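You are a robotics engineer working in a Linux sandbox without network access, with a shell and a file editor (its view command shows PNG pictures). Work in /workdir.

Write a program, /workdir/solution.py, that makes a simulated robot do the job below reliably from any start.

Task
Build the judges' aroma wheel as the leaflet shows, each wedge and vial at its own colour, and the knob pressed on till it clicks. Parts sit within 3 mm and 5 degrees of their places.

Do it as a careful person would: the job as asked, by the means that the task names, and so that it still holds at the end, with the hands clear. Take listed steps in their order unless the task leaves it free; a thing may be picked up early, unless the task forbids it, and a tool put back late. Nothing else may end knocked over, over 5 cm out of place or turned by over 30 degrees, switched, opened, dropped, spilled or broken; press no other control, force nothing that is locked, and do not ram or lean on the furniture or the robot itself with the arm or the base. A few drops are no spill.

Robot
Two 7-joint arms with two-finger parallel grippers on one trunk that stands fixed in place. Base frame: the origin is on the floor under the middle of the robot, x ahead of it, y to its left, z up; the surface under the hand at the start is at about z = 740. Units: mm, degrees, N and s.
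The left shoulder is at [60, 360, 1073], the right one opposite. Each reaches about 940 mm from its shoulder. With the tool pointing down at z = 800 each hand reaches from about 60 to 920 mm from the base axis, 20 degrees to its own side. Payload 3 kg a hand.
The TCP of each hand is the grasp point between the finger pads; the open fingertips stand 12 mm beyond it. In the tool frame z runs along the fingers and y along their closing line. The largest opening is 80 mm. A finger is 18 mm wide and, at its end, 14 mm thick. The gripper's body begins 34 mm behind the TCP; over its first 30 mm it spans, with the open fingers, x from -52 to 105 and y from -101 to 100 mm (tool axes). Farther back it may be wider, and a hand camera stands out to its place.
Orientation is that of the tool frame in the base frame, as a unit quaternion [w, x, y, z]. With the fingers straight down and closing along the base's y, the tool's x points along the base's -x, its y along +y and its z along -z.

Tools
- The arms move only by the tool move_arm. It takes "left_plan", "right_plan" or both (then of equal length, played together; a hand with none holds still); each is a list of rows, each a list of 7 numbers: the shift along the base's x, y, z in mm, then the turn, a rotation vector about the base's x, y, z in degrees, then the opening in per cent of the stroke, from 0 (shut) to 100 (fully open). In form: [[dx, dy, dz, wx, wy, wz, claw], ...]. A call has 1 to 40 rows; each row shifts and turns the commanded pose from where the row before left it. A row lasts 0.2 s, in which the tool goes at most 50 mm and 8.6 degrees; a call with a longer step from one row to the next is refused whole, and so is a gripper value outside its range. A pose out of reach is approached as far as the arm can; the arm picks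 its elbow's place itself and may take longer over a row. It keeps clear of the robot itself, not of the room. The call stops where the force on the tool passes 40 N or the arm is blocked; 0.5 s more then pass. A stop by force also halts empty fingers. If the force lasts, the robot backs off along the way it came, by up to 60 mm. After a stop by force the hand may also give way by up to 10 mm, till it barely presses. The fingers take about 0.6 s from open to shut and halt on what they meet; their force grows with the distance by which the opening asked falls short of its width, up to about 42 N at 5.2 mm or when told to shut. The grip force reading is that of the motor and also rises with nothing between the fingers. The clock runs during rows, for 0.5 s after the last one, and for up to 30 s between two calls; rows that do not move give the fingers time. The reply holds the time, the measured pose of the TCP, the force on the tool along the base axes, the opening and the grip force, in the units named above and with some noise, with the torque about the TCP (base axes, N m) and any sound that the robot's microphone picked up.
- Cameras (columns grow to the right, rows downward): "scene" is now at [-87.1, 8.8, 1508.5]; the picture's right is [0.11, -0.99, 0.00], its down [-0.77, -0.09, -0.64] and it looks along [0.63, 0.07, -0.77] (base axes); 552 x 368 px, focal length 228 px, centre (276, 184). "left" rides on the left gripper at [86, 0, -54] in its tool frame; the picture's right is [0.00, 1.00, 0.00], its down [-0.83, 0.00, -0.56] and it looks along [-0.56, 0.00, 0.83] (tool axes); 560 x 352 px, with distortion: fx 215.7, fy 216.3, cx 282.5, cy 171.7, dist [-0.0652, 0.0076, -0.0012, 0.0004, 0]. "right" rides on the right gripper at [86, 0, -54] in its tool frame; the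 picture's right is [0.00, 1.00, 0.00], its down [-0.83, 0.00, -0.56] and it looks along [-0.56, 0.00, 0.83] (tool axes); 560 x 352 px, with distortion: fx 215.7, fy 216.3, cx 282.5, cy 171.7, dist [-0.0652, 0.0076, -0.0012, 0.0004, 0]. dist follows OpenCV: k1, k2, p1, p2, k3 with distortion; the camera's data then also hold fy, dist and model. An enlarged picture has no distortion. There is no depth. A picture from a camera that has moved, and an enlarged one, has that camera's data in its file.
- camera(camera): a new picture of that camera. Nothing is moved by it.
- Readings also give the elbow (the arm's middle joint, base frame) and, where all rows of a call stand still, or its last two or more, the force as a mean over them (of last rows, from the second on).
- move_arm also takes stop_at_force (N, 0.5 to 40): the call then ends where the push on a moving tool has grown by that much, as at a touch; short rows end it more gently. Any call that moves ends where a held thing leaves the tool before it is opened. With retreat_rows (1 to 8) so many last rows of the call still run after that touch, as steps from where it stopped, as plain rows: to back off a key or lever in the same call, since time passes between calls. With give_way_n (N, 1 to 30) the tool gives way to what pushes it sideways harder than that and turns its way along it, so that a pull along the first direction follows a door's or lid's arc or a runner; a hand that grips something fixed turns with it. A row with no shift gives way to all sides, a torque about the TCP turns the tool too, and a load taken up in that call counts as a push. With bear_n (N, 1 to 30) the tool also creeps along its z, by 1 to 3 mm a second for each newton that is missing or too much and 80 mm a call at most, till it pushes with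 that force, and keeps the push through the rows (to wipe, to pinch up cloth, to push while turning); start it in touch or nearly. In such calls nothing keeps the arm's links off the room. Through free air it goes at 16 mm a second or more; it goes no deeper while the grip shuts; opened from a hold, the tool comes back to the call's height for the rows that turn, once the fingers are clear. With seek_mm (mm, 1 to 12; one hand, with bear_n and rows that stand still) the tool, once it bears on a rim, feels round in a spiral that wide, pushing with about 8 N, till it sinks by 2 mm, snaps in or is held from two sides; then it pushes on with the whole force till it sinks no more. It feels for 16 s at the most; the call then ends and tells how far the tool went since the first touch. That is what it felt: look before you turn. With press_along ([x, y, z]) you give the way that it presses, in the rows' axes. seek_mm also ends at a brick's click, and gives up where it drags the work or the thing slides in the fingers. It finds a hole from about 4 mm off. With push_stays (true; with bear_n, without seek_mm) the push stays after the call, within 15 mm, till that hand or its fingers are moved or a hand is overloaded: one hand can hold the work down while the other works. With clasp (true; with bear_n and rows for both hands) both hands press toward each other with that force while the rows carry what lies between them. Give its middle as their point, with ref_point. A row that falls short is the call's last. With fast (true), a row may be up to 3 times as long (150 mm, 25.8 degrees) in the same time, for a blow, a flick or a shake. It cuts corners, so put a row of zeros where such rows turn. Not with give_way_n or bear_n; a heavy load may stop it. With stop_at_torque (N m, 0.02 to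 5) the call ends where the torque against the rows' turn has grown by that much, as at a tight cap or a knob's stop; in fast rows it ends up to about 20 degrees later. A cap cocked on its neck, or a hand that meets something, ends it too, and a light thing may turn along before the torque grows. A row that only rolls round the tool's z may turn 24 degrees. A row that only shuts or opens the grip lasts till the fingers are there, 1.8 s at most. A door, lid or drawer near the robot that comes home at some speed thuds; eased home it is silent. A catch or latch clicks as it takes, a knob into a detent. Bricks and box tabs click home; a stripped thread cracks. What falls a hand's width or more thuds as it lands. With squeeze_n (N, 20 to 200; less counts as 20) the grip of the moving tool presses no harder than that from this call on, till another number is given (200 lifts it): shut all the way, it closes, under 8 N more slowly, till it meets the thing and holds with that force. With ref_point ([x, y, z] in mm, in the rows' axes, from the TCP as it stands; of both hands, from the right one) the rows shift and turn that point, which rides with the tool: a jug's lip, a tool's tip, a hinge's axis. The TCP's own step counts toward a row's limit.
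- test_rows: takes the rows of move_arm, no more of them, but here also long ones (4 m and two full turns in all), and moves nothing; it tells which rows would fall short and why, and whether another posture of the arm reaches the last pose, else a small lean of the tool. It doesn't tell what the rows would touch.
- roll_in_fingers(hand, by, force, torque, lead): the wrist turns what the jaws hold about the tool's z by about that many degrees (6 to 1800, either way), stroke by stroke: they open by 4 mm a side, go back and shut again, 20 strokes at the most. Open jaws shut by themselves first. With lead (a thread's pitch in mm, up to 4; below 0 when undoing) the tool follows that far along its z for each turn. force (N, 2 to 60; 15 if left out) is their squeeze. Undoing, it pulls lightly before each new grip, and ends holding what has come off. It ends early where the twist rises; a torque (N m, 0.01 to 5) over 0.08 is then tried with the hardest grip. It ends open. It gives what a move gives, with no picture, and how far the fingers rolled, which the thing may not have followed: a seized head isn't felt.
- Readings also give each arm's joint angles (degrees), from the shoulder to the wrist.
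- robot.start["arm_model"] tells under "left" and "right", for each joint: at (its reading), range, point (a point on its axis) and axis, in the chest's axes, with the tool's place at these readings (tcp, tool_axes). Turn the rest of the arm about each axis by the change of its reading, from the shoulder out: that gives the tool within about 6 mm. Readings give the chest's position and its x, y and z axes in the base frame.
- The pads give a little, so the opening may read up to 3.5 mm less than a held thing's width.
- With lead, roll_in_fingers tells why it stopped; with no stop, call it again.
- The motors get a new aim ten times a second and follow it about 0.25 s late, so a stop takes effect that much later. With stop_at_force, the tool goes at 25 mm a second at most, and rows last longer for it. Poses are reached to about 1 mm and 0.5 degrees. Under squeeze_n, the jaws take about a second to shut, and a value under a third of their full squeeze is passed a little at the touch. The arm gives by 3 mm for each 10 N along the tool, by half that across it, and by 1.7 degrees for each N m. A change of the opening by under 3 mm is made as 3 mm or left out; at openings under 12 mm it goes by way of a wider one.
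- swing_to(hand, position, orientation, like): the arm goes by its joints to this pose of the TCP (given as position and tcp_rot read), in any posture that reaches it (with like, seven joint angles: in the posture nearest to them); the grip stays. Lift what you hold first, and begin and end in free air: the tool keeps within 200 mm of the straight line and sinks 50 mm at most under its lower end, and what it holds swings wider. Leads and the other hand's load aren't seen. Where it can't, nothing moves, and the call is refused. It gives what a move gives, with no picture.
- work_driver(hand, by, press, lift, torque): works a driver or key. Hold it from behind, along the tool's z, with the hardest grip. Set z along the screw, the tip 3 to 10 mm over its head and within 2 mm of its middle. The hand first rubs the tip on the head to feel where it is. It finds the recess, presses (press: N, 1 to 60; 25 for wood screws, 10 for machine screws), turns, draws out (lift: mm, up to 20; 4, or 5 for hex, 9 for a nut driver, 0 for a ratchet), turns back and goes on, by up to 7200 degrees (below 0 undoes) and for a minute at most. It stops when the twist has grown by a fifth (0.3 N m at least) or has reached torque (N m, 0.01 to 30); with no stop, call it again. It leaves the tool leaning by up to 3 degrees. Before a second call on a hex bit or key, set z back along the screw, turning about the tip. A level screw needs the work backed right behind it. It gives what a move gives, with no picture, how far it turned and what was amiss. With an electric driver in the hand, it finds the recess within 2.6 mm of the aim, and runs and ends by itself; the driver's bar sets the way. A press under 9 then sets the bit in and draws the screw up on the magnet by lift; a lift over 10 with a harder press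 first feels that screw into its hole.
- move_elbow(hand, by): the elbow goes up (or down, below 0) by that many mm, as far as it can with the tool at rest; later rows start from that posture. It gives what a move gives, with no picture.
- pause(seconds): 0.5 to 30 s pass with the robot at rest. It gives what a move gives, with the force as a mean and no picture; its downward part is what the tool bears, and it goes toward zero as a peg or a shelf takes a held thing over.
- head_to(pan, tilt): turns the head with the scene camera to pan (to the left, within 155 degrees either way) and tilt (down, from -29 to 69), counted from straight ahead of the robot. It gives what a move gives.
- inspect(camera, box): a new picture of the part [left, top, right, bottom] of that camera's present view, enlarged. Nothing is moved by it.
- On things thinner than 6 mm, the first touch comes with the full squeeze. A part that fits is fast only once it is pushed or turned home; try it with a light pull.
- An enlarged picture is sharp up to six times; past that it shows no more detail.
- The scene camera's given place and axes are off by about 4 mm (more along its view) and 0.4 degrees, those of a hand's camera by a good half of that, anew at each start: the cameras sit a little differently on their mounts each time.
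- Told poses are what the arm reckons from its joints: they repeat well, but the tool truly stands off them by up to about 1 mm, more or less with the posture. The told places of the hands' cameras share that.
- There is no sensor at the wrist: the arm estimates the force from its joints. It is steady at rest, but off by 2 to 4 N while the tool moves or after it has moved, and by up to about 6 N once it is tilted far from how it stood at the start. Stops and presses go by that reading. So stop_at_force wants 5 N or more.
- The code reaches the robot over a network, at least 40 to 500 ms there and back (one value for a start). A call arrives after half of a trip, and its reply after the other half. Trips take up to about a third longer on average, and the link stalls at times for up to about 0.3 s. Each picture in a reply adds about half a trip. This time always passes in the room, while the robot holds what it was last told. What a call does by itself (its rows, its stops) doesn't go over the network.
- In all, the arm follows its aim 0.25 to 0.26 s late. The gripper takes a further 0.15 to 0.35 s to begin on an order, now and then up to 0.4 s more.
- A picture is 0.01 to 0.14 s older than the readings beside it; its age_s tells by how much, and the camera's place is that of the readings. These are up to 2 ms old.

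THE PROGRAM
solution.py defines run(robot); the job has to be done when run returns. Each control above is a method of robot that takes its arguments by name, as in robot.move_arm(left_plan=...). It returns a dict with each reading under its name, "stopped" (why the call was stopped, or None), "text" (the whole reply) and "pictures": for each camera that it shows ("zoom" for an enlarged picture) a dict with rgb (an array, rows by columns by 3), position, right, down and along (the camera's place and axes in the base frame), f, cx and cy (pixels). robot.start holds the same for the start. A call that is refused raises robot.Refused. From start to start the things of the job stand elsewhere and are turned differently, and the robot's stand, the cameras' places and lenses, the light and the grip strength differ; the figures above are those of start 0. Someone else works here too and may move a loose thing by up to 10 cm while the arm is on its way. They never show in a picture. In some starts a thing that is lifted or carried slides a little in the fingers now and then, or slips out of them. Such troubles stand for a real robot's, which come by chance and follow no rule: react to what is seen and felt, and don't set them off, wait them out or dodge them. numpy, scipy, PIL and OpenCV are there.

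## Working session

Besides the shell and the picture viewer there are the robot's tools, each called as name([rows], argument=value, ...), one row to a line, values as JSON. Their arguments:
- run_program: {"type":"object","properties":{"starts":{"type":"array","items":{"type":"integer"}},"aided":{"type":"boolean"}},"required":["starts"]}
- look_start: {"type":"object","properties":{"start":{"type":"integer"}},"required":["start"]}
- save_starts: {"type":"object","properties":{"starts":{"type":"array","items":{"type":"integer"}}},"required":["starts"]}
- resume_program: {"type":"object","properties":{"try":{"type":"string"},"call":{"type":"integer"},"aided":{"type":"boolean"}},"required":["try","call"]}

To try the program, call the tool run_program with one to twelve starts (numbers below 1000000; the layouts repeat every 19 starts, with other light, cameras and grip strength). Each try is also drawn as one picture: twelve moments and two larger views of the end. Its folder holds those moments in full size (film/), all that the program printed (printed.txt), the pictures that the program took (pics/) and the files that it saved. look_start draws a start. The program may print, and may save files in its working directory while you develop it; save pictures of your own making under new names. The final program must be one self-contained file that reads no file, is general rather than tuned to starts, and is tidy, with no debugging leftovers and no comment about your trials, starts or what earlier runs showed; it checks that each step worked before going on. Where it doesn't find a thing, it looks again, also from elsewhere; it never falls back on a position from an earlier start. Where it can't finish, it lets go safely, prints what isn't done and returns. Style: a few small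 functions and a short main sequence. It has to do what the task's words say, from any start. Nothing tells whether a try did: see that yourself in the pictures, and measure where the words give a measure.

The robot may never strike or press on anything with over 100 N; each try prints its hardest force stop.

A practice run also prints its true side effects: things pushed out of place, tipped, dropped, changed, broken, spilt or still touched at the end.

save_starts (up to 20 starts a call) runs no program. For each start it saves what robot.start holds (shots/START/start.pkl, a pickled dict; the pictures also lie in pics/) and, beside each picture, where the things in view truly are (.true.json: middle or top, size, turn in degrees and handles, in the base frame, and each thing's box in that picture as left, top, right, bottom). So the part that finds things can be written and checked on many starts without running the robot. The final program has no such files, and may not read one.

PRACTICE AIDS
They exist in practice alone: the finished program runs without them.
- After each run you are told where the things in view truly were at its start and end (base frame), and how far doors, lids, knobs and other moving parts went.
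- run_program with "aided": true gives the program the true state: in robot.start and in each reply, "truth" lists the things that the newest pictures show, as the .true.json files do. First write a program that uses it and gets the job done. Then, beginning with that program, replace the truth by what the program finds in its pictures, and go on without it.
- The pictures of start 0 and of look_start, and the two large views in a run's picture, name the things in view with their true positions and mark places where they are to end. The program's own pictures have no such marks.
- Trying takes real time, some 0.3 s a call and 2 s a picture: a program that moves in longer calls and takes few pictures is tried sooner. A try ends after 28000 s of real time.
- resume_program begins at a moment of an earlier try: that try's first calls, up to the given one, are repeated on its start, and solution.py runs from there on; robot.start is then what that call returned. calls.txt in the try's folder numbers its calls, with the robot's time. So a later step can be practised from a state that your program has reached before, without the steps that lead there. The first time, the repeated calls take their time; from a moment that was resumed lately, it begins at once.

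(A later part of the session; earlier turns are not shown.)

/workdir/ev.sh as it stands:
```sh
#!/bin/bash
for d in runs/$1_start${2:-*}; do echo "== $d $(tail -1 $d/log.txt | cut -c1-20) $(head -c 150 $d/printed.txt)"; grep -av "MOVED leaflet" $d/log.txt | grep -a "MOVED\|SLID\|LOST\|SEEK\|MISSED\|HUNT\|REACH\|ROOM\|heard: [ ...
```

run_program(starts=[115,116,117,118,119,120,121,122,123,124,125,126], aided=true)

```text
start 115: the program ran to its end; ended at 471 s after 243 calls; force stops 0; side effects: none; picture: runs/030_start115/film.png
truly, at the start (base frame, mm): purple wedge middle [838.0, 326.0, 754.0], turned 124.0 degrees; purple aroma vial middle [570.0, -407.0, 771.0], turned 129.0 degrees; red wedge middle [795.0, -313.0, 754.0], turned 69.0 degrees; red aroma vial middle [458.0, -131.0, 771.0], turned -20.0 degrees; yellow wedge middle [512.0, 68.0, 754.0], turned 19.0 degrees; yellow aroma vial middle [723.0, -504.0, 771.0], turned 141.0 degrees; green wedge middle [518.0, 303.0, 754.0], turned 4.0 degrees; green aroma vial middle [611.0, -339.0, 771.0], turned 126.0 degrees; brown wedge middle [738.0, 174.0, 754.0], turned 178.0 degrees; brown aroma vial middle [572.0, -229.0, 771.0], turned -144.0 degrees; brass hub middle [438.0, -290.0, 750.0], turned -165.0 degrees; centre knob middle [812.0, -467.0, 754.0], turned -74.0 degrees; vial rack middle [645.0, -340.0, 751.0], turned -90.0 degrees; aroma wheel base middle [710.0, -50.0, 769.0], turned -90.0 degrees
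truly, at the end (base frame, mm): purple wedge middle [654.0, -50.0, 768.0], turned -90.0 degrees; purple aroma vial middle [647.0, -50.0, 794.0], turned -108.0 degrees; red wedge middle [693.0, -103.0, 768.0], turned -18.0 degrees; red aroma vial middle [691.0, -109.0, 794.0], turned 11.0 degrees; yellow wedge middle [755.0, -83.0, 768.0], turned 55.0 degrees; yellow aroma vial middle [761.0, -87.0, 794.0], turned 86.0 degrees; green wedge middle [756.0, -17.0, 768.0], turned 126.0 degrees; green aroma vial middle [762.0, -13.0, 794.0], turned 84.0 degrees; brown wedge middle [693.0, 4.0, 768.0], turned -162.0 degrees; brown aroma vial middle [690.0, 11.0, 794.0], turned -104.0 degrees; brass hub middle [710.0, -51.0, 773.0], turned -135.0 degrees; centre knob middle [710.0, -50.0, 813.0], turned -118.0 degrees
The aroma wheel is built.

start 116: the program ran to its end; ended at 474 s after 229 calls; force stops 0; side effects: none; picture: runs/030_start116/film.png
truly, at the start (base frame, mm): purple wedge middle [850.0, 288.0, 754.0], turned 179.0 degrees; purple aroma vial middle [702.0, -441.0, 771.0], turned -71.0 degrees; red wedge middle [747.0, -337.0, 754.0], turned 159.0 degrees; red aroma vial middle [458.0, -254.0, 771.0], turned -177.0 degrees; yellow wedge middle [583.0, 83.0, 754.0], turned 90.0 degrees; yellow aroma vial middle [524.0, -514.0, 771.0], turned 124.0 degrees; green wedge middle [538.0, 230.0, 754.0], turned 70.0 degrees; green aroma vial middle [496.0, -408.0, 771.0], turned 174.0 degrees; brown wedge middle [717.0, 99.0, 754.0], turned 114.0 degrees; brown aroma vial middle [522.0, -311.0, 771.0], turned 3.0 degrees; brass hub middle [722.0, -551.0, 750.0], turned 6.0 degrees; centre knob middle [875.0, -394.0, 754.0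], turned -131.0 degrees; aroma wheel base middle [660.0, -100.0, 769.0], turned -90.0 degrees; vial rack middle [595.0, -390.0, 751.0], turned -90.0 degrees
truly, at the end (base frame, mm): purple wedge middle [604.0, -100.0, 768.0], turned -90.0 degrees; purple aroma vial middle [596.0, -99.0, 794.0], turned 36.0 degrees; red wedge middle [643.0, -153.0, 768.0], turned -18.0 degrees; red aroma vial middle [641.0, -159.0, 794.0], turned -115.0 degrees; yellow wedge middle [706.0, -133.0, 768.0], turned 54.0 degrees; yellow aroma vial middle [712.0, -136.0, 794.0], turned 67.0 degrees; green wedge middle [706.0, -66.0, 768.0], turned 126.0 degrees; green aroma vial middle [712.0, -62.0, 794.0], turned 150.0 degrees; brown wedge middle [643.0, -47.0, 768.0], turned -162.0 degrees; brown aroma vial middle [641.0, -39.0, 794.0], turned 51.0 degrees; brass hub middle [660.0, -99.0, 773.0], turned 46.0 degrees; centre knob middle [660.0, -100.0, 813.0], turned -86.0 degrees; vial rack middle [595.0, -390.0, 751.0], turned -90.0 degrees
The aroma wheel is built.

start 117: the program ran to its end; ended at 462 s after 215 calls; force stops 0; side effects: none; picture: runs/030_start117/film.png
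truly, at the start (base frame, mm): purple wedge middle [686.0, 362.0, 754.0], turned -74.0 degrees; purple aroma vial middle [587.0, -357.0, 771.0], turned -88.0 degrees; red wedge middle [751.0, -247.0, 754.0], turned -106.0 degrees; red aroma vial middle [516.0, -231.0, 771.0], turned -118.0 degrees; yellow wedge middle [556.0, 161.0, 754.0], turned -157.0 degrees; yellow aroma vial middle [502.0, -386.0, 771.0], turned 78.0 degrees; green wedge middle [469.0, 333.0, 754.0], turned -141.0 degrees; green aroma vial middle [463.0, -247.0, 771.0], turned 55.0 degrees; brown wedge middle [741.0, 189.0, 754.0], turned 2.0 degrees; brown aroma vial middle [620.0, -254.0, 771.0], turned -19.0 degrees; brass hub middle [790.0, -431.0, 750.0], turned 50.0 degrees; centre knob middle [700.0, -386.0, 754.0], turned -117.0 degrees; vial rack middle [429.0, -224.0, 751.0], turned -104.0 degrees; aroma wheel base middle [610.0, -50.0, 769.0], turned -90.0 degrees
truly, at the end (base frame, mm): purple wedge middle [554.0, -50.0, 768.0], turned -90.0 degrees; purple aroma vial middle [547.0, -50.0, 794.0], turned 62.0 degrees; red wedge middle [593.0, -103.0, 768.0], turned -18.0 degrees; red aroma vial middle [591.0, -110.0, 794.0], turned -175.0 degrees; yellow wedge middle [656.0, -84.0, 768.0], turned 54.0 degrees; yellow aroma vial middle [661.0, -87.0, 794.0], turned 1.0 degrees; green wedge middle [656.0, -17.0, 768.0], turned 126.0 degrees; green aroma vial middle [662.0, -12.0, 794.0], turned 32.0 degrees; brown wedge middle [593.0, 3.0, 768.0], turned -162.0 degrees; brown aroma vial middle [591.0, 10.0, 794.0], turned -9.0 degrees; brass hub middle [610.0, -50.0, 773.0], turned 119.0 degrees; centre knob middle [610.0, -50.0, 813.0], turned -78.0 degrees
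The aroma wheel is built.

start 118: the program ran to its end; ended at 655 s after 334 calls; force stops 0; side effects: none; picture: runs/030_start118/film.png
truly, at the start (base frame, mm): purple wedge middle [843.0, 217.0, 754.0], turned -74.0 degrees; purple aroma vial middle [481.0, -509.0, 771.0], turned 155.0 degrees; red wedge middle [698.0, -428.0, 754.0], turned 124.0 degrees; red aroma vial middle [387.0, -322.0, 771.0], turned -176.0 degrees; yellow wedge middle [542.0, 71.0, 754.0], turned -172.0 degrees; yellow aroma vial middle [555.0, -657.0, 771.0], turned 131.0 degrees; green wedge middle [678.0, 220.0, 754.0], turned 153.0 degrees; green aroma vial middle [478.0, -423.0, 771.0], turned -149.0 degrees; brown wedge middle [708.0, 66.0, 754.0], turned 21.0 degrees; brown aroma vial middle [471.0, -320.0, 771.0], turned 156.0 degrees; brass hub middle [368.0, -184.0, 750.0], turned -118.0 degrees; centre knob middle [698.0, -637.0, 754.0], turned -146.0 degrees; vial rack middle [545.0, -440.0, 751.0], turned -90.0 degrees; aroma wheel base middle [610.0, -150.0, 769.0], turned -90.0 degrees; leaflet middle [892.0, -230.0, 873.0], turned -91.0 degrees
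truly, at the end (base frame, mm): purple wedge middle [554.0, -150.0, 768.0], turned -90.0 degrees; purple aroma vial middle [546.0, -149.0, 794.0], turned -74.0 degrees; red wedge middle [593.0, -203.0, 768.0], turned -18.0 degrees; red aroma vial middle [591.0, -210.0, 794.0], turned -156.0 degrees; yellow wedge middle [656.0, -183.0, 768.0], turned 54.0 degrees; yellow aroma vial middle [662.0, -186.0, 794.0], turned 68.0 degrees; green wedge middle [656.0, -117.0, 768.0], turned 126.0 degrees; green aroma vial middle [662.0, -113.0, 794.0], turned -132.0 degrees; brown wedge middle [593.0, -96.0, 768.0], turned -162.0 degrees; brown aroma vial middle [591.0, -89.0, 794.0], turned -165.0 degrees; brass hub middle [610.0, -150.0, 773.0], turned -100.0 degrees; centre knob middle [610.0, -150.0, 813.0], turned -112.0 degrees; vial rack middle [545.0, -440.0, 751.0], turned -90.0 degrees
The aroma wheel is built.

start 119: the program ran to its end; ended at 428 s after 223 calls; force stops 0; side effects: none; picture: runs/030_start119/film.png
truly, at the start (base frame, mm): purple wedge middle [682.0, 301.0, 754.0], turned -110.0 degrees; purple aroma vial middle [545.0, -492.0, 776.0], turned -90.0 degrees; red wedge middle [675.0, -378.0, 754.0], turned -105.0 degrees; red aroma vial middle [418.0, -186.0, 771.0], turned -118.0 degrees; yellow wedge middle [450.0, 35.0, 754.0], turned -179.0 degrees; yellow aroma vial middle [629.0, -518.0, 771.0], turned 131.0 degrees; green wedge middle [396.0, 185.0, 754.0], turned -17.0 degrees; green aroma vial middle [413.0, -339.0, 771.0], turned 116.0 degrees; brown wedge middle [612.0, 134.0, 754.0], turned 157.0 degrees; brown aroma vial middle [467.0, -413.0, 771.0], turned 140.0 degrees; brass hub middle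 [392.0, -561.0, 750.0], turned 19.0 degrees; centre knob middle [705.0, -606.0, 754.0], turned 143.0 degrees; vial rack middle [545.0, -440.0, 751.0], turned -90.0 degrees; aroma wheel base middle [610.0, -150.0, 769.0], turned -90.0 degrees; leaflet middle [861.0, -256.0, 873.0], turned -88.0 degrees
truly, at the end (base frame, mm): purple wedge middle [554.0, -150.0, 768.0], turned -90.0 degrees; purple aroma vial middle [547.0, -150.0, 794.0], turned 13.0 degrees; red wedge middle [592.0, -204.0, 768.0], turned -17.0 degrees; red aroma vial middle [591.0, -210.0, 794.0], turned -55.0 degrees; yellow wedge middle [656.0, -183.0, 768.0], turned 54.0 degrees; yellow aroma vial middle [662.0, -187.0, 794.0], turned 72.0 degrees; green wedge middle [655.0, -116.0, 768.0], turned 126.0 degrees; green aroma vial middle [661.0, -113.0, 794.0], turned 78.0 degrees; brown wedge middle [593.0, -96.0, 768.0], turned -162.0 degrees; brown aroma vial middle [591.0, -88.0, 794.0], turned 176.0 degrees; brass hub middle [610.0, -150.0, 773.0], turned 118.0 degrees; centre knob middle [610.0, -150.0, 813.0], turned -92.0 degrees; vial rack middle [545.0, -440.0, 751.0], turned -90.0 degrees
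The aroma wheel is built.

start 120: the program ran to its end; ended at 576 s after 299 calls; force stops 0; side effects: none; picture: runs/030_start120/film.png
truly, at the start (base frame, mm): purple wedge middle [840.0, 359.0, 754.0], turned 163.0 degrees; purple aroma vial middle [780.0, -480.0, 771.0], turned -8.0 degrees; red wedge middle [852.0, -343.0, 754.0], turned 83.0 degrees; red aroma vial middle [750.0, -317.0, 771.0], turned -57.0 degrees; yellow wedge middle [672.0, 171.0, 754.0], turned -179.0 degrees; yellow aroma vial middle [769.0, -436.0, 771.0], turned 167.0 degrees; green wedge middle [647.0, 306.0, 754.0], turned -64.0 degrees; green aroma vial middle [744.0, -366.0, 771.0], turned 46.0 degrees; brown wedge middle [858.0, 138.0, 754.0], turned -33.0 degrees; brown aroma vial middle [583.0, -355.0, 771.0], turned -155.0 degrees; brass hub middle [865.0, -468.0, 750.0], turned 54.0 degrees; centre knob middle [794.0, -569.0, 754.0], turned -128.0 degrees; vial rack middle [695.0, -390.0, 751.0], turned -90.0 degrees; aroma wheel base middle [760.0, -100.0, 769.0], turned -90.0 degrees
truly, at the end (base frame, mm): purple wedge middle [704.0, -100.0, 768.0], turned -90.0 degrees; purple aroma vial middle [696.0, -100.0, 794.0], turned 81.0 degrees; red wedge middle [743.0, -153.0, 768.0], turned -18.0 degrees; red aroma vial middle [741.0, -160.0, 794.0], turned 25.0 degrees; yellow wedge middle [806.0, -133.0, 768.0], turned 53.0 degrees; yellow aroma vial middle [812.0, -138.0, 794.0], turned 59.0 degrees; green wedge middle [807.0, -67.0, 768.0], turned 126.0 degrees; green aroma vial middle [813.0, -63.0, 794.0], turned 1.0 degrees; brown wedge middle [743.0, -47.0, 768.0], turned -162.0 degrees; brown aroma vial middle [742.0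, -40.0, 794.0], turned -141.0 degrees; brass hub middle [760.0, -100.0, 773.0], turned -6.0 degrees; centre knob middle [760.0, -100.0, 813.0], turned -109.0 degrees
The aroma wheel is built.

start 121: the program ran to its end; ended at 479 s after 245 calls; force stops 0; side effects: none; picture: runs/030_start121/film.png
truly, at the start (base frame, mm): purple wedge middle [784.0, 394.0, 754.0], turned 79.0 degrees; purple aroma vial middle [537.0, -230.0, 771.0], turned -35.0 degrees; red wedge middle [863.0, -290.0, 754.0], turned -175.0 degrees; red aroma vial middle [673.0, -196.0, 776.0], turned -69.0 degrees; yellow wedge middle [505.0, 166.0, 754.0], turned -148.0 degrees; yellow aroma vial middle [554.0, -329.0, 771.0], turned 84.0 degrees; green wedge middle [423.0, 332.0, 754.0], turned 39.0 degrees; green aroma vial middle [710.0, -293.0, 776.0], turned -69.0 degrees; brown wedge middle [700.0, 243.0, 754.0], turned 27.0 degrees; brown aroma vial middle [691.0, -244.0, 776.0], turned -69.0 degrees; brass hub middle [600.0, -230.0, 750.0], turned 89.0 degrees; centre knob middle [556.0, -505.0, 754.0], turned -102.0 degrees; aroma wheel base middle [710.0, 0.0, 769.0], turned -90.0 degrees; vial rack middle [710.0, -293.0, 751.0], turned -69.0 degrees
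truly, at the end (base frame, mm): purple wedge middle [654.0, 0.0, 768.0], turned -90.0 degrees; purple aroma vial middle [647.0, 0.0, 794.0], turned 50.0 degrees; red wedge middle [693.0, -54.0, 768.0], turned -19.0 degrees; red aroma vial middle [691.0, -60.0, 794.0], turned -18.0 degrees; yellow wedge middle [755.0, -33.0, 768.0], turned 54.0 degrees; yellow aroma vial middle [762.0, -37.0, 794.0], turned 56.0 degrees; green wedge middle [756.0, 33.0, 768.0], turned 125.0 degrees; green aroma vial middle [762.0, 37.0, 794.0], turned -102.0 degrees; brown wedge middle [693.0, 53.0, 768.0], turned -162.0 degrees; brown aroma vial middle [691.0, 60.0, 794.0], turned -72.0 degrees; brass hub middle [710.0, 0.0, 773.0], turned 145.0 degrees; centre knob middle [710.0, 0.0, 813.0], turned 125.0 degrees
The aroma wheel is built.

start 122: the program ran to its end; ended at 433 s after 229 calls; force stops 0; side effects: none; picture: runs/030_start122/film.png
truly, at the start (base frame, mm): purple wedge middle [752.0, 251.0, 754.0], turned -93.0 degrees; purple aroma vial middle [437.0, -414.0, 771.0], turned -107.0 degrees; red wedge middle [696.0, -371.0, 754.0], turned -5.0 degrees; red aroma vial middle [466.0, -126.0, 771.0], turned -63.0 degrees; yellow wedge middle [593.0, 130.0, 754.0], turned -16.0 degrees; yellow aroma vial middle [597.0, -439.0, 771.0], turned 131.0 degrees; green wedge middle [578.0, 297.0, 754.0], turned 90.0 degrees; green aroma vial middle [385.0, -377.0, 771.0], turned 117.0 degrees; brown wedge middle [728.0, 102.0, 754.0], turned 89.0 degrees; brown aroma vial middle [361.0, -231.0, 771.0], turned 2.0 degrees; brass hub middle [754.0, -508.0, 750.0], turned 21.0 degrees; centre knob middle [594.0, -585.0, 754.0], turned 160.0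 degrees; aroma wheel base middle [610.0, -100.0, 769.0], turned -90.0 degrees; vial rack middle [561.0, -376.0, 751.0], turned -90.0 degrees; leaflet middle [939.0, -106.0, 873.0], turned -97.0 degrees
truly, at the end (base frame, mm): purple wedge middle [554.0, -100.0, 768.0], turned -90.0 degrees; purple aroma vial middle [547.0, -99.0, 794.0], turned 33.0 degrees; red wedge middle [593.0, -154.0, 768.0], turned -18.0 degrees; red aroma vial middle [591.0, -161.0, 794.0], turned -150.0 degrees; yellow wedge middle [656.0, -133.0, 768.0], turned 54.0 degrees; yellow aroma vial middle [661.0, -137.0, 794.0], turned 47.0 degrees; green wedge middle [656.0, -67.0, 768.0], turned 126.0 degrees; green aroma vial middle [661.0, -64.0, 794.0], turned 174.0 degrees; brown wedge middle [593.0, -47.0, 768.0], turned -162.0 degrees; brown aroma vial middle [591.0, -40.0, 794.0], turned -30.0 degrees; brass hub middle [610.0, -101.0, 773.0], turned 53.0 degrees; centre knob middle [610.0, -100.0, 813.0], turned -138.0 degrees; vial rack middle [561.0, -376.0, 751.0], turned -90.0 degrees
The aroma wheel is built.

start 123: the program ran to its end; ended at 519 s after 275 calls; force stops 0; side effects: none; picture: runs/030_start123/film.png
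truly, at the start (base frame, mm): purple wedge middle [646.0, 470.0, 754.0], turned 33.0 degrees; purple aroma vial middle [639.0, -308.0, 771.0], turned 21.0 degrees; red wedge middle [714.0, -199.0, 754.0], turned -92.0 degrees; red aroma vial middle [507.0, -112.0, 771.0], turned -152.0 degrees; yellow wedge middle [428.0, 231.0, 754.0], turned 9.0 degrees; yellow aroma vial middle [585.0, -276.0, 771.0], turned 52.0 degrees; green wedge middle [416.0, 417.0, 754.0], turned -8.0 degrees; green aroma vial middle [590.0, -172.0, 771.0], turned 153.0 degrees; brown wedge middle [668.0, 297.0, 754.0], turned -120.0 degrees; brown aroma vial middle [379.0, -96.0, 771.0], turned -49.0 degrees; brass hub middle [446.0, -319.0, 750.0], turned 175.0 degrees; centre knob middle [810.0, -310.0, 754.0], turned 151.0 degrees; aroma wheel base middle [610.0, 50.0, 769.0], turned -90.0 degrees; vial rack middle [545.0, -240.0, 751.0], turned -90.0 degrees
truly, at the end (base frame, mm): purple wedge middle [555.0, 50.0, 768.0], turned -90.0 degrees; purple aroma vial middle [548.0, 50.0, 794.0], turned 170.0 degrees; red wedge middle [593.0, -3.0, 768.0], turned -18.0 degrees; red aroma vial middle [591.0, -10.0, 794.0], turned 162.0 degrees; yellow wedge middle [656.0, 17.0, 768.0], turned 54.0 degrees; yellow aroma vial middle [662.0, 13.0, 794.0], turned -25.0 degrees; green wedge middle [656.0, 83.0, 768.0], turned 126.0 degrees; green aroma vial middle [662.0, 87.0, 794.0], turned 119.0 degrees; brown wedge middle [593.0, 103.0, 768.0], turned -162.0 degrees; brown aroma vial middle [591.0, 110.0, 794.0], turned -11.0 degrees; brass hub middle [611.0, 50.0, 773.0], turned -146.0 degrees; centre knob middle [610.0, 50.0, 813.0], turned -160.0 degrees
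The aroma wheel is built.

start 124: the program ran to its end; ended at 487 s after 261 calls; force stops 0; side effects: none; picture: runs/030_start124/film.png
truly, at the start (base frame, mm): purple wedge middle [768.0, 296.0, 754.0], turned 78.0 degrees; purple aroma vial middle [491.0, -466.0, 771.0], turned 152.0 degrees; red wedge middle [742.0, -327.0, 754.0], turned -126.0 degrees; red aroma vial middle [426.0, -273.0, 771.0], turned -57.0 degrees; yellow wedge middle [581.0, 133.0, 754.0], turned -134.0 degrees; yellow aroma vial middle [463.0, -545.0, 771.0], turned 148.0 degrees; green wedge middle [619.0, 353.0, 754.0], turned 162.0 degrees; green aroma vial middle [400.0, -350.0, 771.0], turned 138.0 degrees; brown wedge middle [780.0, 100.0, 754.0], turned 178.0 degrees; brown aroma vial middle [641.0, -322.0, 771.0], turned 53.0 degrees; brass hub middle [723.0, -474.0, 750.0], turned -56.0 degrees; centre knob middle [735.0, -568.0, 754.0], turned -167.0 degrees; vial rack middle [595.0, -390.0, 751.0], turned -90.0 degrees; aroma wheel base middle [660.0, -100.0, 769.0], turned -90.0 degrees
truly, at the end (base frame, mm): purple wedge middle [604.0, -101.0, 768.0], turned -90.0 degrees; purple aroma vial middle [597.0, -101.0, 794.0], turned -99.0 degrees; red wedge middle [642.0, -153.0, 768.0], turned -18.0 degrees; red aroma vial middle [640.0, -160.0, 794.0], turned 5.0 degrees; yellow wedge middle [706.0, -133.0, 768.0], turned 54.0 degrees; yellow aroma vial middle [712.0, -138.0, 794.0], turned 52.0 degrees; green wedge middle [707.0, -67.0, 768.0], turned 126.0 degrees; green aroma vial middle [713.0, -63.0, 794.0], turned -166.0 degrees; brown wedge middle [643.0, -46.0, 768.0], turned -161.0 degrees; brown aroma vial middle [641.0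, -39.0, 794.0], turned 91.0 degrees; brass hub middle [661.0, -101.0, 773.0], turned -16.0 degrees; centre knob middle [660.0, -100.0, 813.0], turned -107.0 degrees; vial rack middle [595.0, -390.0, 751.0], turned -90.0 degrees
The aroma wheel is built.

start 125: the program ran to its end; ended at 518 s after 237 calls; force stops 0; side effects: none; picture: runs/030_start125/film.png
truly, at the start (base frame, mm): purple wedge middle [817.0, 388.0, 754.0], turned -10.0 degrees; purple aroma vial middle [774.0, -349.0, 771.0], turned 36.0 degrees; red wedge middle [776.0, -249.0, 754.0], turned -92.0 degrees; red aroma vial middle [479.0, -215.0, 771.0], turned -115.0 degrees; yellow wedge middle [582.0, 193.0, 754.0], turned 1.0 degrees; yellow aroma vial middle [675.0, -543.0, 771.0], turned -44.0 degrees; green wedge middle [545.0, 350.0, 754.0], turned 33.0 degrees; green aroma vial middle [426.0, -241.0, 771.0], turned 135.0 degrees; brown wedge middle [727.0, 251.0, 754.0], turned -86.0 degrees; brown aroma vial middle [527.0, -218.0, 771.0], turned 41.0 degrees; brass hub middle [806.0, -518.0, 750.0], turned 70.0 degrees; centre knob middle [800.0, -438.0, 754.0], turned -161.0 degrees; aroma wheel base middle [660.0, -50.0, 769.0], turned -90.0 degrees; vial rack middle [595.0, -340.0, 751.0], turned -90.0 degrees
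truly, at the end (base frame, mm): purple wedge middle [604.0, -50.0, 768.0], turned -90.0 degrees; purple aroma vial middle [597.0, -49.0, 794.0], turned -176.0 degrees; red wedge middle [643.0, -103.0, 768.0], turned -18.0 degrees; red aroma vial middle [641.0, -111.0, 794.0], turned -164.0 degrees; yellow wedge middle [706.0, -83.0, 768.0], turned 54.0 degrees; yellow aroma vial middle [713.0, -86.0, 794.0], turned -111.0 degrees; green wedge middle [706.0, -17.0, 768.0], turned 126.0 degrees; green aroma vial middle [712.0, -13.0, 794.0], turned 118.0 degrees; brown wedge middle [643.0, 4.0, 768.0], turned -162.0 degrees; brown aroma vial middle [641.0, 10.0, 794.0], turned 98.0 degrees; brass hub middle [660.0, -50.0, 773.0], turned -179.0 degrees; centre knob middle [660.0, -50.0, 813.0], turned 60.0 degrees
The aroma wheel is built.

start 126: the program ran to its end; ended at 520 s after 236 calls; force stops 0; side effects: none; picture: runs/030_start126/film.png
truly, at the start (base frame, mm): purple wedge middle [725.0, 311.0, 754.0], turned 85.0 degrees; purple aroma vial middle [595.0, -392.0, 776.0], turned -90.0 degrees; red wedge middle [727.0, -264.0, 754.0], turned 39.0 degrees; red aroma vial middle [454.0, -145.0, 771.0], turned -84.0 degrees; yellow wedge middle [596.0, 194.0, 754.0], turned -116.0 degrees; yellow aroma vial middle [663.0, -560.0, 771.0], turned 64.0 degrees; green wedge middle [579.0, 387.0, 754.0], turned -6.0 degrees; green aroma vial middle [595.0, -340.0, 776.0], turned -90.0 degrees; brown wedge middle [766.0, 160.0, 754.0], turned -65.0 degrees; brown aroma vial middle [517.0, -298.0, 771.0], turned 88.0 degrees; brass hub middle [406.0, -339.0, 750.0], turned 112.0 degrees; centre knob middle [687.0, -418.0, 754.0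], turned -13.0 degrees; vial rack middle [595.0, -340.0, 751.0], turned -90.0 degrees; aroma wheel base middle [660.0, -50.0, 769.0], turned -90.0 degrees
truly, at the end (base frame, mm): purple wedge middle [604.0, -50.0, 768.0], turned -90.0 degrees; purple aroma vial middle [597.0, -51.0, 794.0], turned 63.0 degrees; red wedge middle [643.0, -103.0, 768.0], turned -18.0 degrees; red aroma vial middle [641.0, -111.0, 794.0], turned -133.0 degrees; yellow wedge middle [706.0, -83.0, 768.0], turned 54.0 degrees; yellow aroma vial middle [712.0, -87.0, 794.0], turned -1.0 degrees; green wedge middle [705.0, -17.0, 768.0], turned 126.0 degrees; green aroma vial middle [712.0, -12.0, 794.0], turned -114.0 degrees; brown wedge middle [643.0, 3.0, 768.0], turned -162.0 degrees; brown aroma vial middle [640.0, 11.0, 794.0], turned 145.0 degrees; brass hub middle [660.0, -50.0, 773.0], turned 142.0 degrees; centre knob middle [660.0, -50.0, 813.0], turned 67.0 degrees
The aroma wheel is built.
```

```bash
cd /workdir; N=30 W=170 ./ev.sh 030 | grep -av "SLID 10 \|PUSH"; for d in runs/030_*; do echo $d $(grep -a "check .*vial" $d/log.txt | grep -ao "tilt[0-9.]*" | tr '\n' ' ') snaps:$(grep -ac "heard: snap" $d/log.txt); done
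```

```text
== runs/030_start115 [243 471s 573r] end The aroma wheel is built.
[66 134s 171r]   move left 22 {} [573.3 227.1 836.8] F[-1.5, 0.2, 1.4] o0.0 J[9, 22, 2, 127, 32, 38, -125] stopped in row 7 (left hand): the held thing left the tool; the
[66 134s 171r] LOST green wedge
[69 137s 174r] HUNT green wedge
[83 170s 219r] MISSED green wedge
[85 173s 221r] HUNT green wedge
[88 180s 225r] MOVED green wedge [542.0, 267.0, 754.0] 0 -> [562.0, 184.0, 754.0] 0
== runs/030_start116 [229 474s 530r] end The aroma wheel is built.
== runs/030_start117 [215 462s 510r] end The aroma wheel is built.
[21 48s 82r] RETRY purple wedge
== runs/030_start118 [334 655s 738r] end The aroma wheel is built.
[17 38s 69r] MISSED purple wedge
[22 43s 77r] MOVED purple wedge [843.0, 217.0, 754.0] 0 -> [810.0, 174.0, 754.0] 0
[32 61s 104r]   move left 16 {} [ 548.  -158.5  837.3] F[0.6, 0.7, 0.7] o6.4 J[41, 42, 6, 96, -6, 32, 0] stopped in row 15 (left hand): the held thing left the tool; the 
[32 61s 104r] LOST purple wedge
[64 121s 184r]   move right 25 {} [ 700.7 -418.   837.9] F[1.2, -0.2, 1.3] o0.0 J[-4, 34, -2, 106, 1, 40, -108] stopped in row 4 (right hand): the held thing left the too
[64 121s 184r] LOST red wedge
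[67 125s 186r] HUNT red wedge
[82 164s 259r]   move right 24 {} [ 703.  -421.6  838.3] F[-0.6, 0.9, 0.3] o0.0 J[-3, 35, -3, 105, 3, 41, -97] stopped in row 4 (right hand): the held thing left the tool
[82 164s 259r] LOST red wedge
[85 168s 263r] HUNT red wedge
[161 324s 425r]   move left 10 {} [ 603.7 -150.8  864.7] F[1.1, 0.3, 1.9] o0.0 J[35, 48, 9, 79, 4, 50, -72] stopped in row 9 (left hand): the held thing left the tool; th
[161 324s 425r] LOST hub
[214 415s 521r]   move right 19 {} [392.4 -60.9 865.2] F[-0.6, 0.2, 0.2] o0.0 J[29, 18, 27, 133, -51, 67, -27] stopped in row 5 (right hand): the held thing left the tool
[214 415s 521r] LOST knob
[217 419s 524r] HUNT knob
== runs/030_start119 [223 428s 535r] end The aroma wheel is built.
== runs/030_start120 [299 576s 663r] end The aroma wheel is built.
[70 155s 207r] SEEK gap yellow wedge [ 0.5 -0.1  2.9]
[119 254s 320r] SLID 31 0.57 0.58 [ 0.8 -0.3 -1.5  1.   0.6 -1.5] at [739.  -39.7 807.4] up1.00 h109 ERR [0.8 2.4 0.7] tilt0 yaw0.8
[129 272s 339r] 8 right hand would fall short: row 2 (row 2: the arm is stretched; short by 2.0 mm and 47.0 degrees; another posture of the arm reaches the last pose) [-8
[129 272s 339r] REACH
[130 272s 340r] 10 right hand would fall short: row 2, 3 (row 2: the arm is stretched; short by 2.0 mm and 7.0 degrees; another posture of the arm reaches the last pose) 
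[130 272s 340r] REACH
[131 272s 341r] 8 right hand would fall short: row 2 (row 2: the arm is stretched; short by 2.0 mm and 23.0 degrees; another posture of the arm reaches the last pose) [-8
[131 272s 341r] REACH
[132 272s 341r] 8 right hand would fall short: row 2 (row 2: the arm is stretched; short by 2.0 mm and 47.0 degrees; another posture of the arm reaches the last pose) [-8
[132 272s 341r] REACH
[133 272s 342r] 8 right hand would fall short: row 2 (row 2: the arm is stretched; short by 2.0 mm and 23.0 degrees; another posture of the arm reaches the last pose) [-8
[133 272s 342r] REACH
[134 272s 343r] 8 right hand would fall short: row 2 (row 2: the arm is stretched; short by 2.0 mm and 47.0 degrees; another posture of the arm reaches the last pose) [-8
[134 272s 343r] REACH
[135 272s 343r] 10 right hand would fall short: row 2, 3 (row 2: the arm is stretched; short by 2.0 mm and 7.0 degrees; another posture of the arm reaches the last pose) 
[135 272s 343r] REACH
[136 272s 344r] 8 right hand would fall short: row 2 (row 2: the arm is stretched; short by 2.0 mm and 47.0 degrees; another posture of the arm reaches the last pose) [-8
[136 272s 344r] REACH
[136 272s 344r] ROOM hub
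[137 272s 346r] 9 right hand would fall short: row 2 (row 2: the arm is stretched; short by 2.0 mm and 47.0 degrees; another posture of the arm reaches the last pose) [-8
[137 272s 346r] REACH
[138 272s 347r] 9 right hand would fall short: row 2 (row 2: the arm is stretched; short by 2.0 mm and 47.0 degrees; another posture of the arm reaches the last pose) [-8
[138 272s 347r] REACH
[139 272s 348r] 11 right hand would fall short: row 2, 3 (row 2: the arm is stretched; short by 2.0 mm and 7.0 degrees; another posture of the arm reaches the last pose) 
[139 272s 348r] REACH
[140 272s 348r] 9 right hand would fall short: row 2 (row 2: the arm is stretched; short by 2.0 mm and 47.0 degrees; another posture of the arm reaches the last pose) [-8
[140 272s 348r] REACH
[141 272s 350r] 11 right hand would fall short: row 2, 3 (row 2: the arm is stretched; short by 2.0 mm and 7.0 degrees; another posture of the arm reaches the last pose) 
== runs/030_start121 [245 479s 582r] end The aroma wheel is built.
[67 140s 192r]   move left 17 {} [453.3 304.7 838.4] F[-1.7, -0.2, 1.3] o0.0 J[12, 6, -5, 151, 12, 32, -157] stopped in row 4 (left hand): the held thing left the tool; t
[67 140s 192r] LOST green wedge
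[70 144s 194r] HUNT green wedge
[89 194s 278r] SEEK gap green wedge [ 0.9  0.8 -0.6]
[132 273s 351r]   move right 19 {} [ 557.6 -482.4  864.1] F[0.5, 0.4, -0.3] o0.0 J[-48, 18, 24, 136, 76, 42, -141] stopped in row 17 (right hand): the held thing left the
[132 273s 351r] LOST knob
[135 276s 355r] HUNT knob
== runs/030_start122 [229 433s 510r] end The aroma wheel is built.
[49 95s 149r] MISSED yellow wedge
[54 100s 154r] MOVED yellow wedge [593.0, 130.0, 754.0] 0 -> [505.0, 160.0, 754.0] 0
== runs/030_start123 [275 518s 582r] end The aroma wheel is built.
[17 38s 94r] MISSED purple wedge
[22 43s 99r] MOVED purple wedge [646.0, 470.0, 754.0] 0 -> [589.0, 428.0, 754.0] 0
[121 227s 303r] ROOM knob
[151 279s 347r] 9 right hand would fall short: row 4, 5, 6 (row 4: the arm would meet the other arm; short by 32.0 mm and 0.0 degrees; another posture of the arm reaches 
[151 279s 347r] REACH
[156 282s 356r] 8 right hand would fall short: row 3, 4, 5 (row 3: the arm would meet the other arm; short by 32.0 mm and 0.0 degrees; another posture of the arm reaches 
[156 282s 356r] REACH
[157 282s 358r] 8 right hand would fall short: row 3, 4, 5 (row 3: the arm would meet the other arm; short by 32.0 mm and 0.0 degrees; another posture of the arm reaches 
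[157 282s 358r] REACH
[158 282s 360r] 8 right hand would fall short: row 3, 4, 5 (row 3: the arm would meet the other arm; short by 32.0 mm and 0.0 degrees; another posture of the arm reaches 
[158 282s 360r] REACH
== runs/030_start124 [261 486s 569r] end The aroma wheel is built.
[18 39s 95r] MISSED purple wedge
[23 45s 100r] MOVED purple wedge [768.0, 296.0, 754.0] 0 -> [831.0, 304.0, 754.0] 0
[95 184s 258r]   move left 11 {} [681.1   1.7 838.5] F[-2.4, 0.3, -0.9] o0.0 J[37, 42, -7, 94, 1, 34, 23] stopped in row 7 (left hand): the held thing left the tool; the 
[95 184s 258r] LOST brown wedge
[98 187s 260r] HUNT brown wedge
== runs/030_start125 [237 518s 558r] end The aroma wheel is built.
[105 230s 291r] ROOM knob
== runs/030_start126 [236 520s 565r] end The aroma wheel is built.
[124 277s 325r] 8 left hand would fall short: row 3 (row 3: the arm would meet the other arm; short by 3.0 mm and 0.0 degrees; another posture of the arm reaches the last
[124 277s 325r] REACH
[125 277s 326r] 8 left hand would fall short: row 3 (row 3: the arm would meet the other arm; short by 3.0 mm and 0.0 degrees; another posture of the arm reaches the last
[125 277s 326r] REACH
[126 277s 327r] 8 left hand would fall short: row 3 (row 3: the arm would meet the other arm; short by 3.0 mm and 0.0 degrees; another posture of the arm reaches the last
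[126 277s 327r] REACH
[127 277s 328r] 8 left hand would fall short: row 3 (row 3: the arm would meet the other arm; short by 3.0 mm and 0.0 degrees; another posture of the arm reaches the last
[127 277s 328r] REACH
runs/030_start115 tilt0 tilt0 tilt0 tilt0 tilt0 snaps:1
runs/030_start116 tilt0 tilt0 tilt0 tilt0 tilt0 snaps:1
runs/030_start117 tilt0 tilt0 tilt0 tilt0 tilt0 snaps:1
runs/030_start118 tilt0 tilt0 tilt0 tilt0 tilt0 snaps:1
runs/030_start119 tilt0 tilt0 tilt0 tilt0 tilt0 snaps:1
runs/030_start120 tilt0 tilt0 tilt0 tilt0 tilt0 snaps:1
runs/030_start121 tilt0 tilt0 tilt0 tilt0 tilt0 snaps:1
runs/030_start122 tilt0 tilt0 tilt0 tilt0 tilt0 snaps:1
runs/030_start123 tilt0 tilt0 tilt0 tilt0 tilt0 snaps:1
runs/030_start124 tilt0 tilt0 tilt0 tilt0 tilt0 snaps:1
runs/030_start125 tilt0 tilt0 tilt0 tilt0 tilt0 snaps:1
runs/030_start126 tilt0 tilt0 tilt0 tilt0 tilt0 snaps:1
```

```bash
cd /workdir && grep -a "^\[1[2-7][0-9] " runs/030_start120/log.txt | grep -av "   near\|REACH$" | cut -c1-300 | awk 'NR>8' | head -70
```

```text
[124 263s 329r] plan hub right cost 7.17 tip -10  to [761.2 -99.8 765.4] 1.00
[125 268s 332r]   move left 18 {} [ 400.3  601.  1078.7] F[1.4, -0.3, 0.7] o48.1 J[-40, -31, 2, 153, 19, 44, -51] 
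[127 272s 334r]   move right 13 {} [ 865.9 -470.   846.4] F[1.1, -2.1, -0.3] o42.0 J[-9, 63, 0, 54, 8, 55, -43] 
[128 272s 338r] update hub 0.56 at [ 866.  -468.7  739.8] up1.00 h1 ERR [ 1.  -0.7 -0.2] tilt0
[128 272s 338r] plan hub right cost 7.23 tip 20  to [761.2 -99.8 765.4] 1.00
[129 272s 339r] 8 right hand would fall short: row 2 (row 2: the arm is stretched; short by 2.0 mm and 47.0 degrees; another posture of the arm reaches the last pose) [-8.7, 63.2, -0.3, 54.1, 8.0, 55.2, -42.9] [ 866.  -468.7  760.8  -26.2    6.8  148.7] [761.2 -99.8 786.4 -21.   12.  118.8]
[129 272s 339r] plan hub right cost 10.60 tip 20  to [761.2 -99.8 765.4] 1.00
[130 272s 340r] 10 right hand would fall short: row 2, 3 (row 2: the arm is stretched; short by 2.0 mm and 7.0 degrees; another posture of the arm reaches the last pose) [-8.7, 63.2, -0.3, 54.1, 8.0, 55.2, -42.9] [ 866.  -468.7  760.8  -27.9    4.7  158.5] [761.2 -99.8 786.4 -21.   12.  118.8]
[130 272s 340r] plan hub right cost 8.64 tip 10  to [761.2 -99.8 765.4] 1.00
[131 272s 341r] 8 right hand would fall short: row 2 (row 2: the arm is stretched; short by 2.0 mm and 23.0 degrees; another posture of the arm reaches the last pose) [-8.7, 63.2, -0.3, 54.1, 8.0, 55.2, -42.9] [ 866.  -468.7  760.8  -12.3    4.4  140.3] [761.2 -99.8 786.4 -10.6   6.  119.8]
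[131 272s 341r] plan hub right cost 8.94 tip 20  to [761.2 -99.8 765.4] 1.00
[132 272s 341r] 8 right hand would fall short: row 2 (row 2: the arm is stretched; short by 2.0 mm and 47.0 degrees; another posture of the arm reaches the last pose) [-8.7, 63.2, -0.3, 54.1, 8.0, 55.2, -42.9] [ 866.  -468.7  760.8  -26.2    6.8  148.7] [761.2 -99.8 786.4 -21.   12.  118.8]
[132 272s 342r] plan hub right cost 9.73 tip 10  to [761.2 -99.8 765.4] 1.00
[133 272s 342r] 8 right hand would fall short: row 2 (row 2: the arm is stretched; short by 2.0 mm and 23.0 degrees; another posture of the arm reaches the last pose) [-8.7, 63.2, -0.3, 54.1, 8.0, 55.2, -42.9] [ 866.  -468.7  760.8  -12.3    4.4  140.3] [761.2 -99.8 786.4 -10.6   6.  119.8]
[133 272s 342r] plan hub right cost 7.65 tip 20  to [761.2 -99.8 765.4] 1.00
[134 272s 343r] 8 right hand would fall short: row 2 (row 2: the arm is stretched; short by 2.0 mm and 47.0 degrees; another posture of the arm reaches the last pose) [-8.7, 63.2, -0.3, 54.1, 8.0, 55.2, -42.9] [ 866.  -468.7  760.8  -26.2    6.8  148.7] [761.2 -99.8 786.4 -21.   12.  118.8]
[134 272s 343r] plan hub right cost 7.94 tip 20  to [761.2 -99.8 765.4] 1.00
[135 272s 343r] 10 right hand would fall short: row 2, 3 (row 2: the arm is stretched; short by 2.0 mm and 7.0 degrees; another posture of the arm reaches the last pose) [-8.7, 63.2, -0.3, 54.1, 8.0, 55.2, -42.9] [ 866.  -468.7  760.8  -27.9    4.7  158.5] [761.2 -99.8 786.4 -21.   12.  118.8]
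[135 272s 344r] plan hub right cost 10.05 tip 20  to [761.2 -99.8 765.4] 1.00
[136 272s 344r] 8 right hand would fall short: row 2 (row 2: the arm is stretched; short by 2.0 mm and 47.0 degrees; another posture of the arm reaches the last pose) [-8.7, 63.2, -0.3, 54.1, 8.0, 55.2, -42.9] [ 866.  -468.7  760.8  -26.2    6.8  148.7] [761.2 -99.8 786.4 -21.   12.  118.8]
[136 272s 344r] ROOM hub
[136 272s 345r] plan hub right cost 4.19 tip 20  to [ 491.2 -219.8  740. ] 1.00
[136 272s 346r] plan hub right cost 4.19 tip 20  to [ 491.2 -219.8  740. ] 1.00
[137 272s 346r] 9 right hand would fall short: row 2 (row 2: the arm is stretched; short by 2.0 mm and 47.0 degrees; another posture of the arm reaches the last pose) [-8.7, 63.2, -0.3, 54.1, 8.0, 55.2, -42.9] [ 866.  -468.7  760.8  -26.2    6.8  148.7] [ 491.2 -219.8  761.   -12.2   17.4   69.3]
[137 272s 346r] plan hub right cost 8.41 tip 10  to [491.2  20.2 740. ] 1.00
[138 272s 347r] 9 right hand would fall short: row 2 (row 2: the arm is stretched; short by 2.0 mm and 47.0 degrees; another posture of the arm reaches the last pose) [-8.7, 63.2, -0.3, 54.1, 8.0, 55.2, -42.9] [ 866.  -468.7  760.8  -14.     2.4  160.2] [491.2  20.2 761.   -7.9   7.9  89.8]
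[138 272s 347r] plan hub right cost 5.08 tip 20  to [ 491.2 -219.8  740. ] 1.00
[139 272s 348r] 11 right hand would fall short: row 2, 3 (row 2: the arm is stretched; short by 2.0 mm and 7.0 degrees; another posture of the arm reaches the last pose) [-8.7, 63.2, -0.3, 54.1, 8.0, 55.2, -42.9] [ 866.  -468.7  760.8  -27.9    4.7  158.5] [ 491.2 -219.8  761.   -12.2   17.4   69.3]
[139 272s 348r] plan hub right cost 7.78 tip 20  to [ 491.2 -219.8  740. ] 1.00
[140 272s 348r] 9 right hand would fall short: row 2 (row 2: the arm is stretched; short by 2.0 mm and 47.0 degrees; another posture of the arm reaches the last pose) [-8.7, 63.2, -0.3, 54.1, 8.0, 55.2, -42.9] [ 866.  -468.7  760.8  -26.2    6.8  148.7] [ 491.2 -219.8  761.   -12.2   17.4   69.3]
[140 272s 349r] plan hub right cost 8.10 tip 20  to [ 491.2 -219.8  740. ] 1.00
[141 272s 350r] 11 right hand would fall short: row 2, 3 (row 2: the arm is stretched; short by 2.0 mm and 7.0 degrees; another posture of the arm reaches the last pose) [-8.7, 63.2, -0.3, 54.1, 8.0, 55.2, -42.9] [ 866.  -468.7  760.8  -27.9    4.7  158.5] [ 491.2 -219.8  761.   -12.2   17.4   69.3]
[141 272s 350r] plan hub right cost 8.04 tip 10  to [491.2  20.2 740. ] 1.00
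[142 272s 351r] 9 right hand would fall short: row 2 (row 2: the arm is stretched; short by 2.0 mm and 27.0 degrees; another posture of the arm reaches the last pose) [-8.7, 63.2, -0.3, 54.1, 8.0, 55.2, -42.9] [ 866.  -468.7  760.8  -13.1    3.4  150.2] [491.2  20.2 761.   -7.9   7.9  89.8]
[142 272s 352r] plan hub right cost 7.26 tip 20  to [ 491.2 -219.8  740. ] 1.00
[143 272s 352r] 9 right hand would fall short: row 2 (row 2: the arm is stretched; short by 2.0 mm and 47.0 degrees; another posture of the arm reaches the last pose) [-8.7, 63.2, -0.3, 54.1, 8.0, 55.2, -42.9] [ 866.  -468.7  760.8  -26.2    6.8  148.7] [ 491.2 -219.8  761.   -12.2   17.4   69.3]
[143 272s 353r] plan hub right cost 8.49 tip 20  to [ 491.2 -219.8  740. ] 1.00
[144 272s 353r] 11 right hand would fall short: row 2, 3 (row 2: the arm is stretched; short by 2.0 mm and 7.0 degrees; another posture of the arm reaches the last pose) [-8.7, 63.2, -0.3, 54.1, 8.0, 55.2, -42.9] [ 866.  -468.7  760.8  -27.9    4.7  158.5] [ 491.2 -219.8  761.   -12.2   17.4   69.3]
[145 282s 354r]   move right 6 {} [ 825.7 -468.7  899.8] F[1.7, -0.6, -0.7] o42.0 J[-2, 54, -9, 62, 8, 65, -11] 
[146 282s 357r] update hub 0.59 at [ 865.3 -468.9  739.7] up1.00 h0 ERR [ 0.3 -0.9 -0.3] tilt0
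[146 282s 357r] plan hub right cost 4.23 tip 20  to [ 491.2 -219.8  740. ] 1.00
[148 288s 360r]   move right 21 {} [ 865.6 -468.9  845.5] F[1.1, -2.3, 1.5] o42.0 J[-13, 57, 9, 70, -24, 37, -142] 
[149 288s 361r] update hub 0.54 at [ 865.4 -468.6  739.9] up1.00 h-0 ERR [ 0.4 -0.6 -0.1] tilt0
[149 288s 361r] plan hub right cost 3.76 tip 20  to [ 491.2 -219.8  740. ] 1.00
[151 290s 362r]   move right 2 {} [ 865.4 -468.7  845.9] F[0.5, -2.6, 1.1] o42.0 J[-13, 57, 8, 70, -24, 36, -142] 
[152 294s 365r]   move right 10 {'stop_at_force': 12} [ 865.3 -468.6  761.7] F[0.3, -3.2, 1.5] o42.0 J[-12, 67, 7, 64, -25, 32, -140] 
[153 296s 367r]   stay right 0 {} [ 865.3 -468.7  761.6] 27.50 F[0.9, -2.8, 1.6] o27.5 J[-12, 67, 7, 64, -25, 32, -140] 
[154 300s 371r]   move right 15 {} [ 491.2 -220.5  840.9] F[1.3, -0.5, -0.1] o27.5 J[28, 15, -6, 137, -20, 44, -32] 
[155 300s 372r] held 10 0.88 0.88 [-0.4  0.  -0.1  0.  -0.1  0.1] at [ 491.6 -220.   819.2] up1.00 h-80 ERR [ 0.5 -0.   0.2] tilt0
[156 303s 374r]   move right 4 {'stop_at_force': 10} [ 491.5 -220.   801.8] F[0.3, -0.4, 0.2] o27.5 J[28, 21, -6, 136, -20, 39, -31] 
[157 306s 378r]   move right 16 {'stop_at_force': 8} [ 491.4 -219.3  761.4] F[0.6, -1.0, 1.9] o27.5 J[30, 27, -8, 134, -20, 35, -30] stopped in row 16 (right hand): FORCE tool got
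[157 306s 378r] gap hub [ 0.4  0.9 -0.3]
[158 308s 379r]   stay right 42 {} [ 491.4 -219.3  761.4] 41.60 F[0.5, -1.2, 2.0] o41.6 J[30, 27, -8, 134, -20, 35, -30] 
[159 309s 380r]   move right 5 {} [ 490.8 -220.1  846. ] F[0.7, -1.6, -0.1] o41.6 J[29, 14, -7, 136, -19, 45, -33] 
[159 309s 380r] plan hub right cost 2.97 tip 0  to [761.2 -99.8 765.4] 1.00
[161 311s 382r]   move right 4 {} [ 491.9 -218.6  846.3] F[0.1, 0.1, -0.7] o41.6 J[22, 10, -3, 146, 1, 24, -43] 
[162 311s 383r] update hub 0.36 at [ 491.6 -218.8  739.6] up1.00 h-80 ERR [ 0.7  0.2 -0.4] tilt0
[163 311s 384r]   exam table hub 0.58 at [ 491.7 -219.   739.8] up1.00 h0 ERR [ 0.7 -0.  -0.2] tilt0
[163 311s 384r]   exam table hub 0.54 at [ 491.7 -218.9  739.6] up1.00 h-80 ERR [ 0.8  0.1 -0.4] tilt0
[163 311s 384r] plan hub right cost 2.94 tip 0  to [761.2 -99.8 765.4] 1.00
[165 314s 385r]   move right 2 {} [ 491.9 -218.6  846.2] F[0.6, -1.4, -0.6] o41.6 J[22, 10, -3, 146, 1, 24, -43] 
[166 318s 388r]   move right 10 {'stop_at_force': 12} [ 491.9 -218.5  759.9] F[0.7, -1.3, 0.9] o41.6 J[20, 25, -2, 143, 3, 12, -44] 
[167 319s 389r]   stay right 0 {} [ 491.6 -218.5  759.9] 27.70 F[1.2, -0.5, 1.3] o27.7 J[20, 25, -2, 144, 3, 12, -44] 
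[168 322s 393r]   move right 11 {} [ 760.5 -100.   865.3] F[-0.4, -1.9, -1.2] o27.7 J[20, 49, 1, 74, -1, 56, -59] 
[169 322s 394r] held 10 0.93 0.93 [-0.3  0.2  0.  -0.1  0.1 -0.1] at [ 760.6 -100.2  845.2] up1.00 h20 ERR [ 0.6 -0.2 -0.8] tilt0
[169 322s 395r] base [72.9 74.6 58.6 57.6 51.8 53.1] 0.75 at [ 760.6 -100.8  740.9] up1.00 h180 ERR [ 0.6 -0.8  0.9] tilt0 yaw-0.0
[170 326s 398r]   move right 4 {'stop_at_force': 10} [ 761.5 -100.3  825.5] F[1.0, -2.1, -1.5] o27.7 J[20, 53, 1, 74, -2, 52, -59] 
[171 328s 399r]   move right 16 {'stop_at_force': 8} [ 761.1 -100.5  816.3] F[0.8, -1.4, -0.8] o27.7 J[19, 54, 1, 74, -2, 52, -59] stopped in row 6 (right hand): FORCE tool got
[171 328s 399r] gap hub [ 0.6  0.1 31.3]
[172 332s 405r]   stay right 0 {'bear_n': 14, 'press_along': [0, 0, -1]} [ 760.8 -100.7  800.1] 27.70 F[-0.1, -0.4, 0.5] o27.7 J[19, 56, 1, 74, -2, 50, -59] 
```

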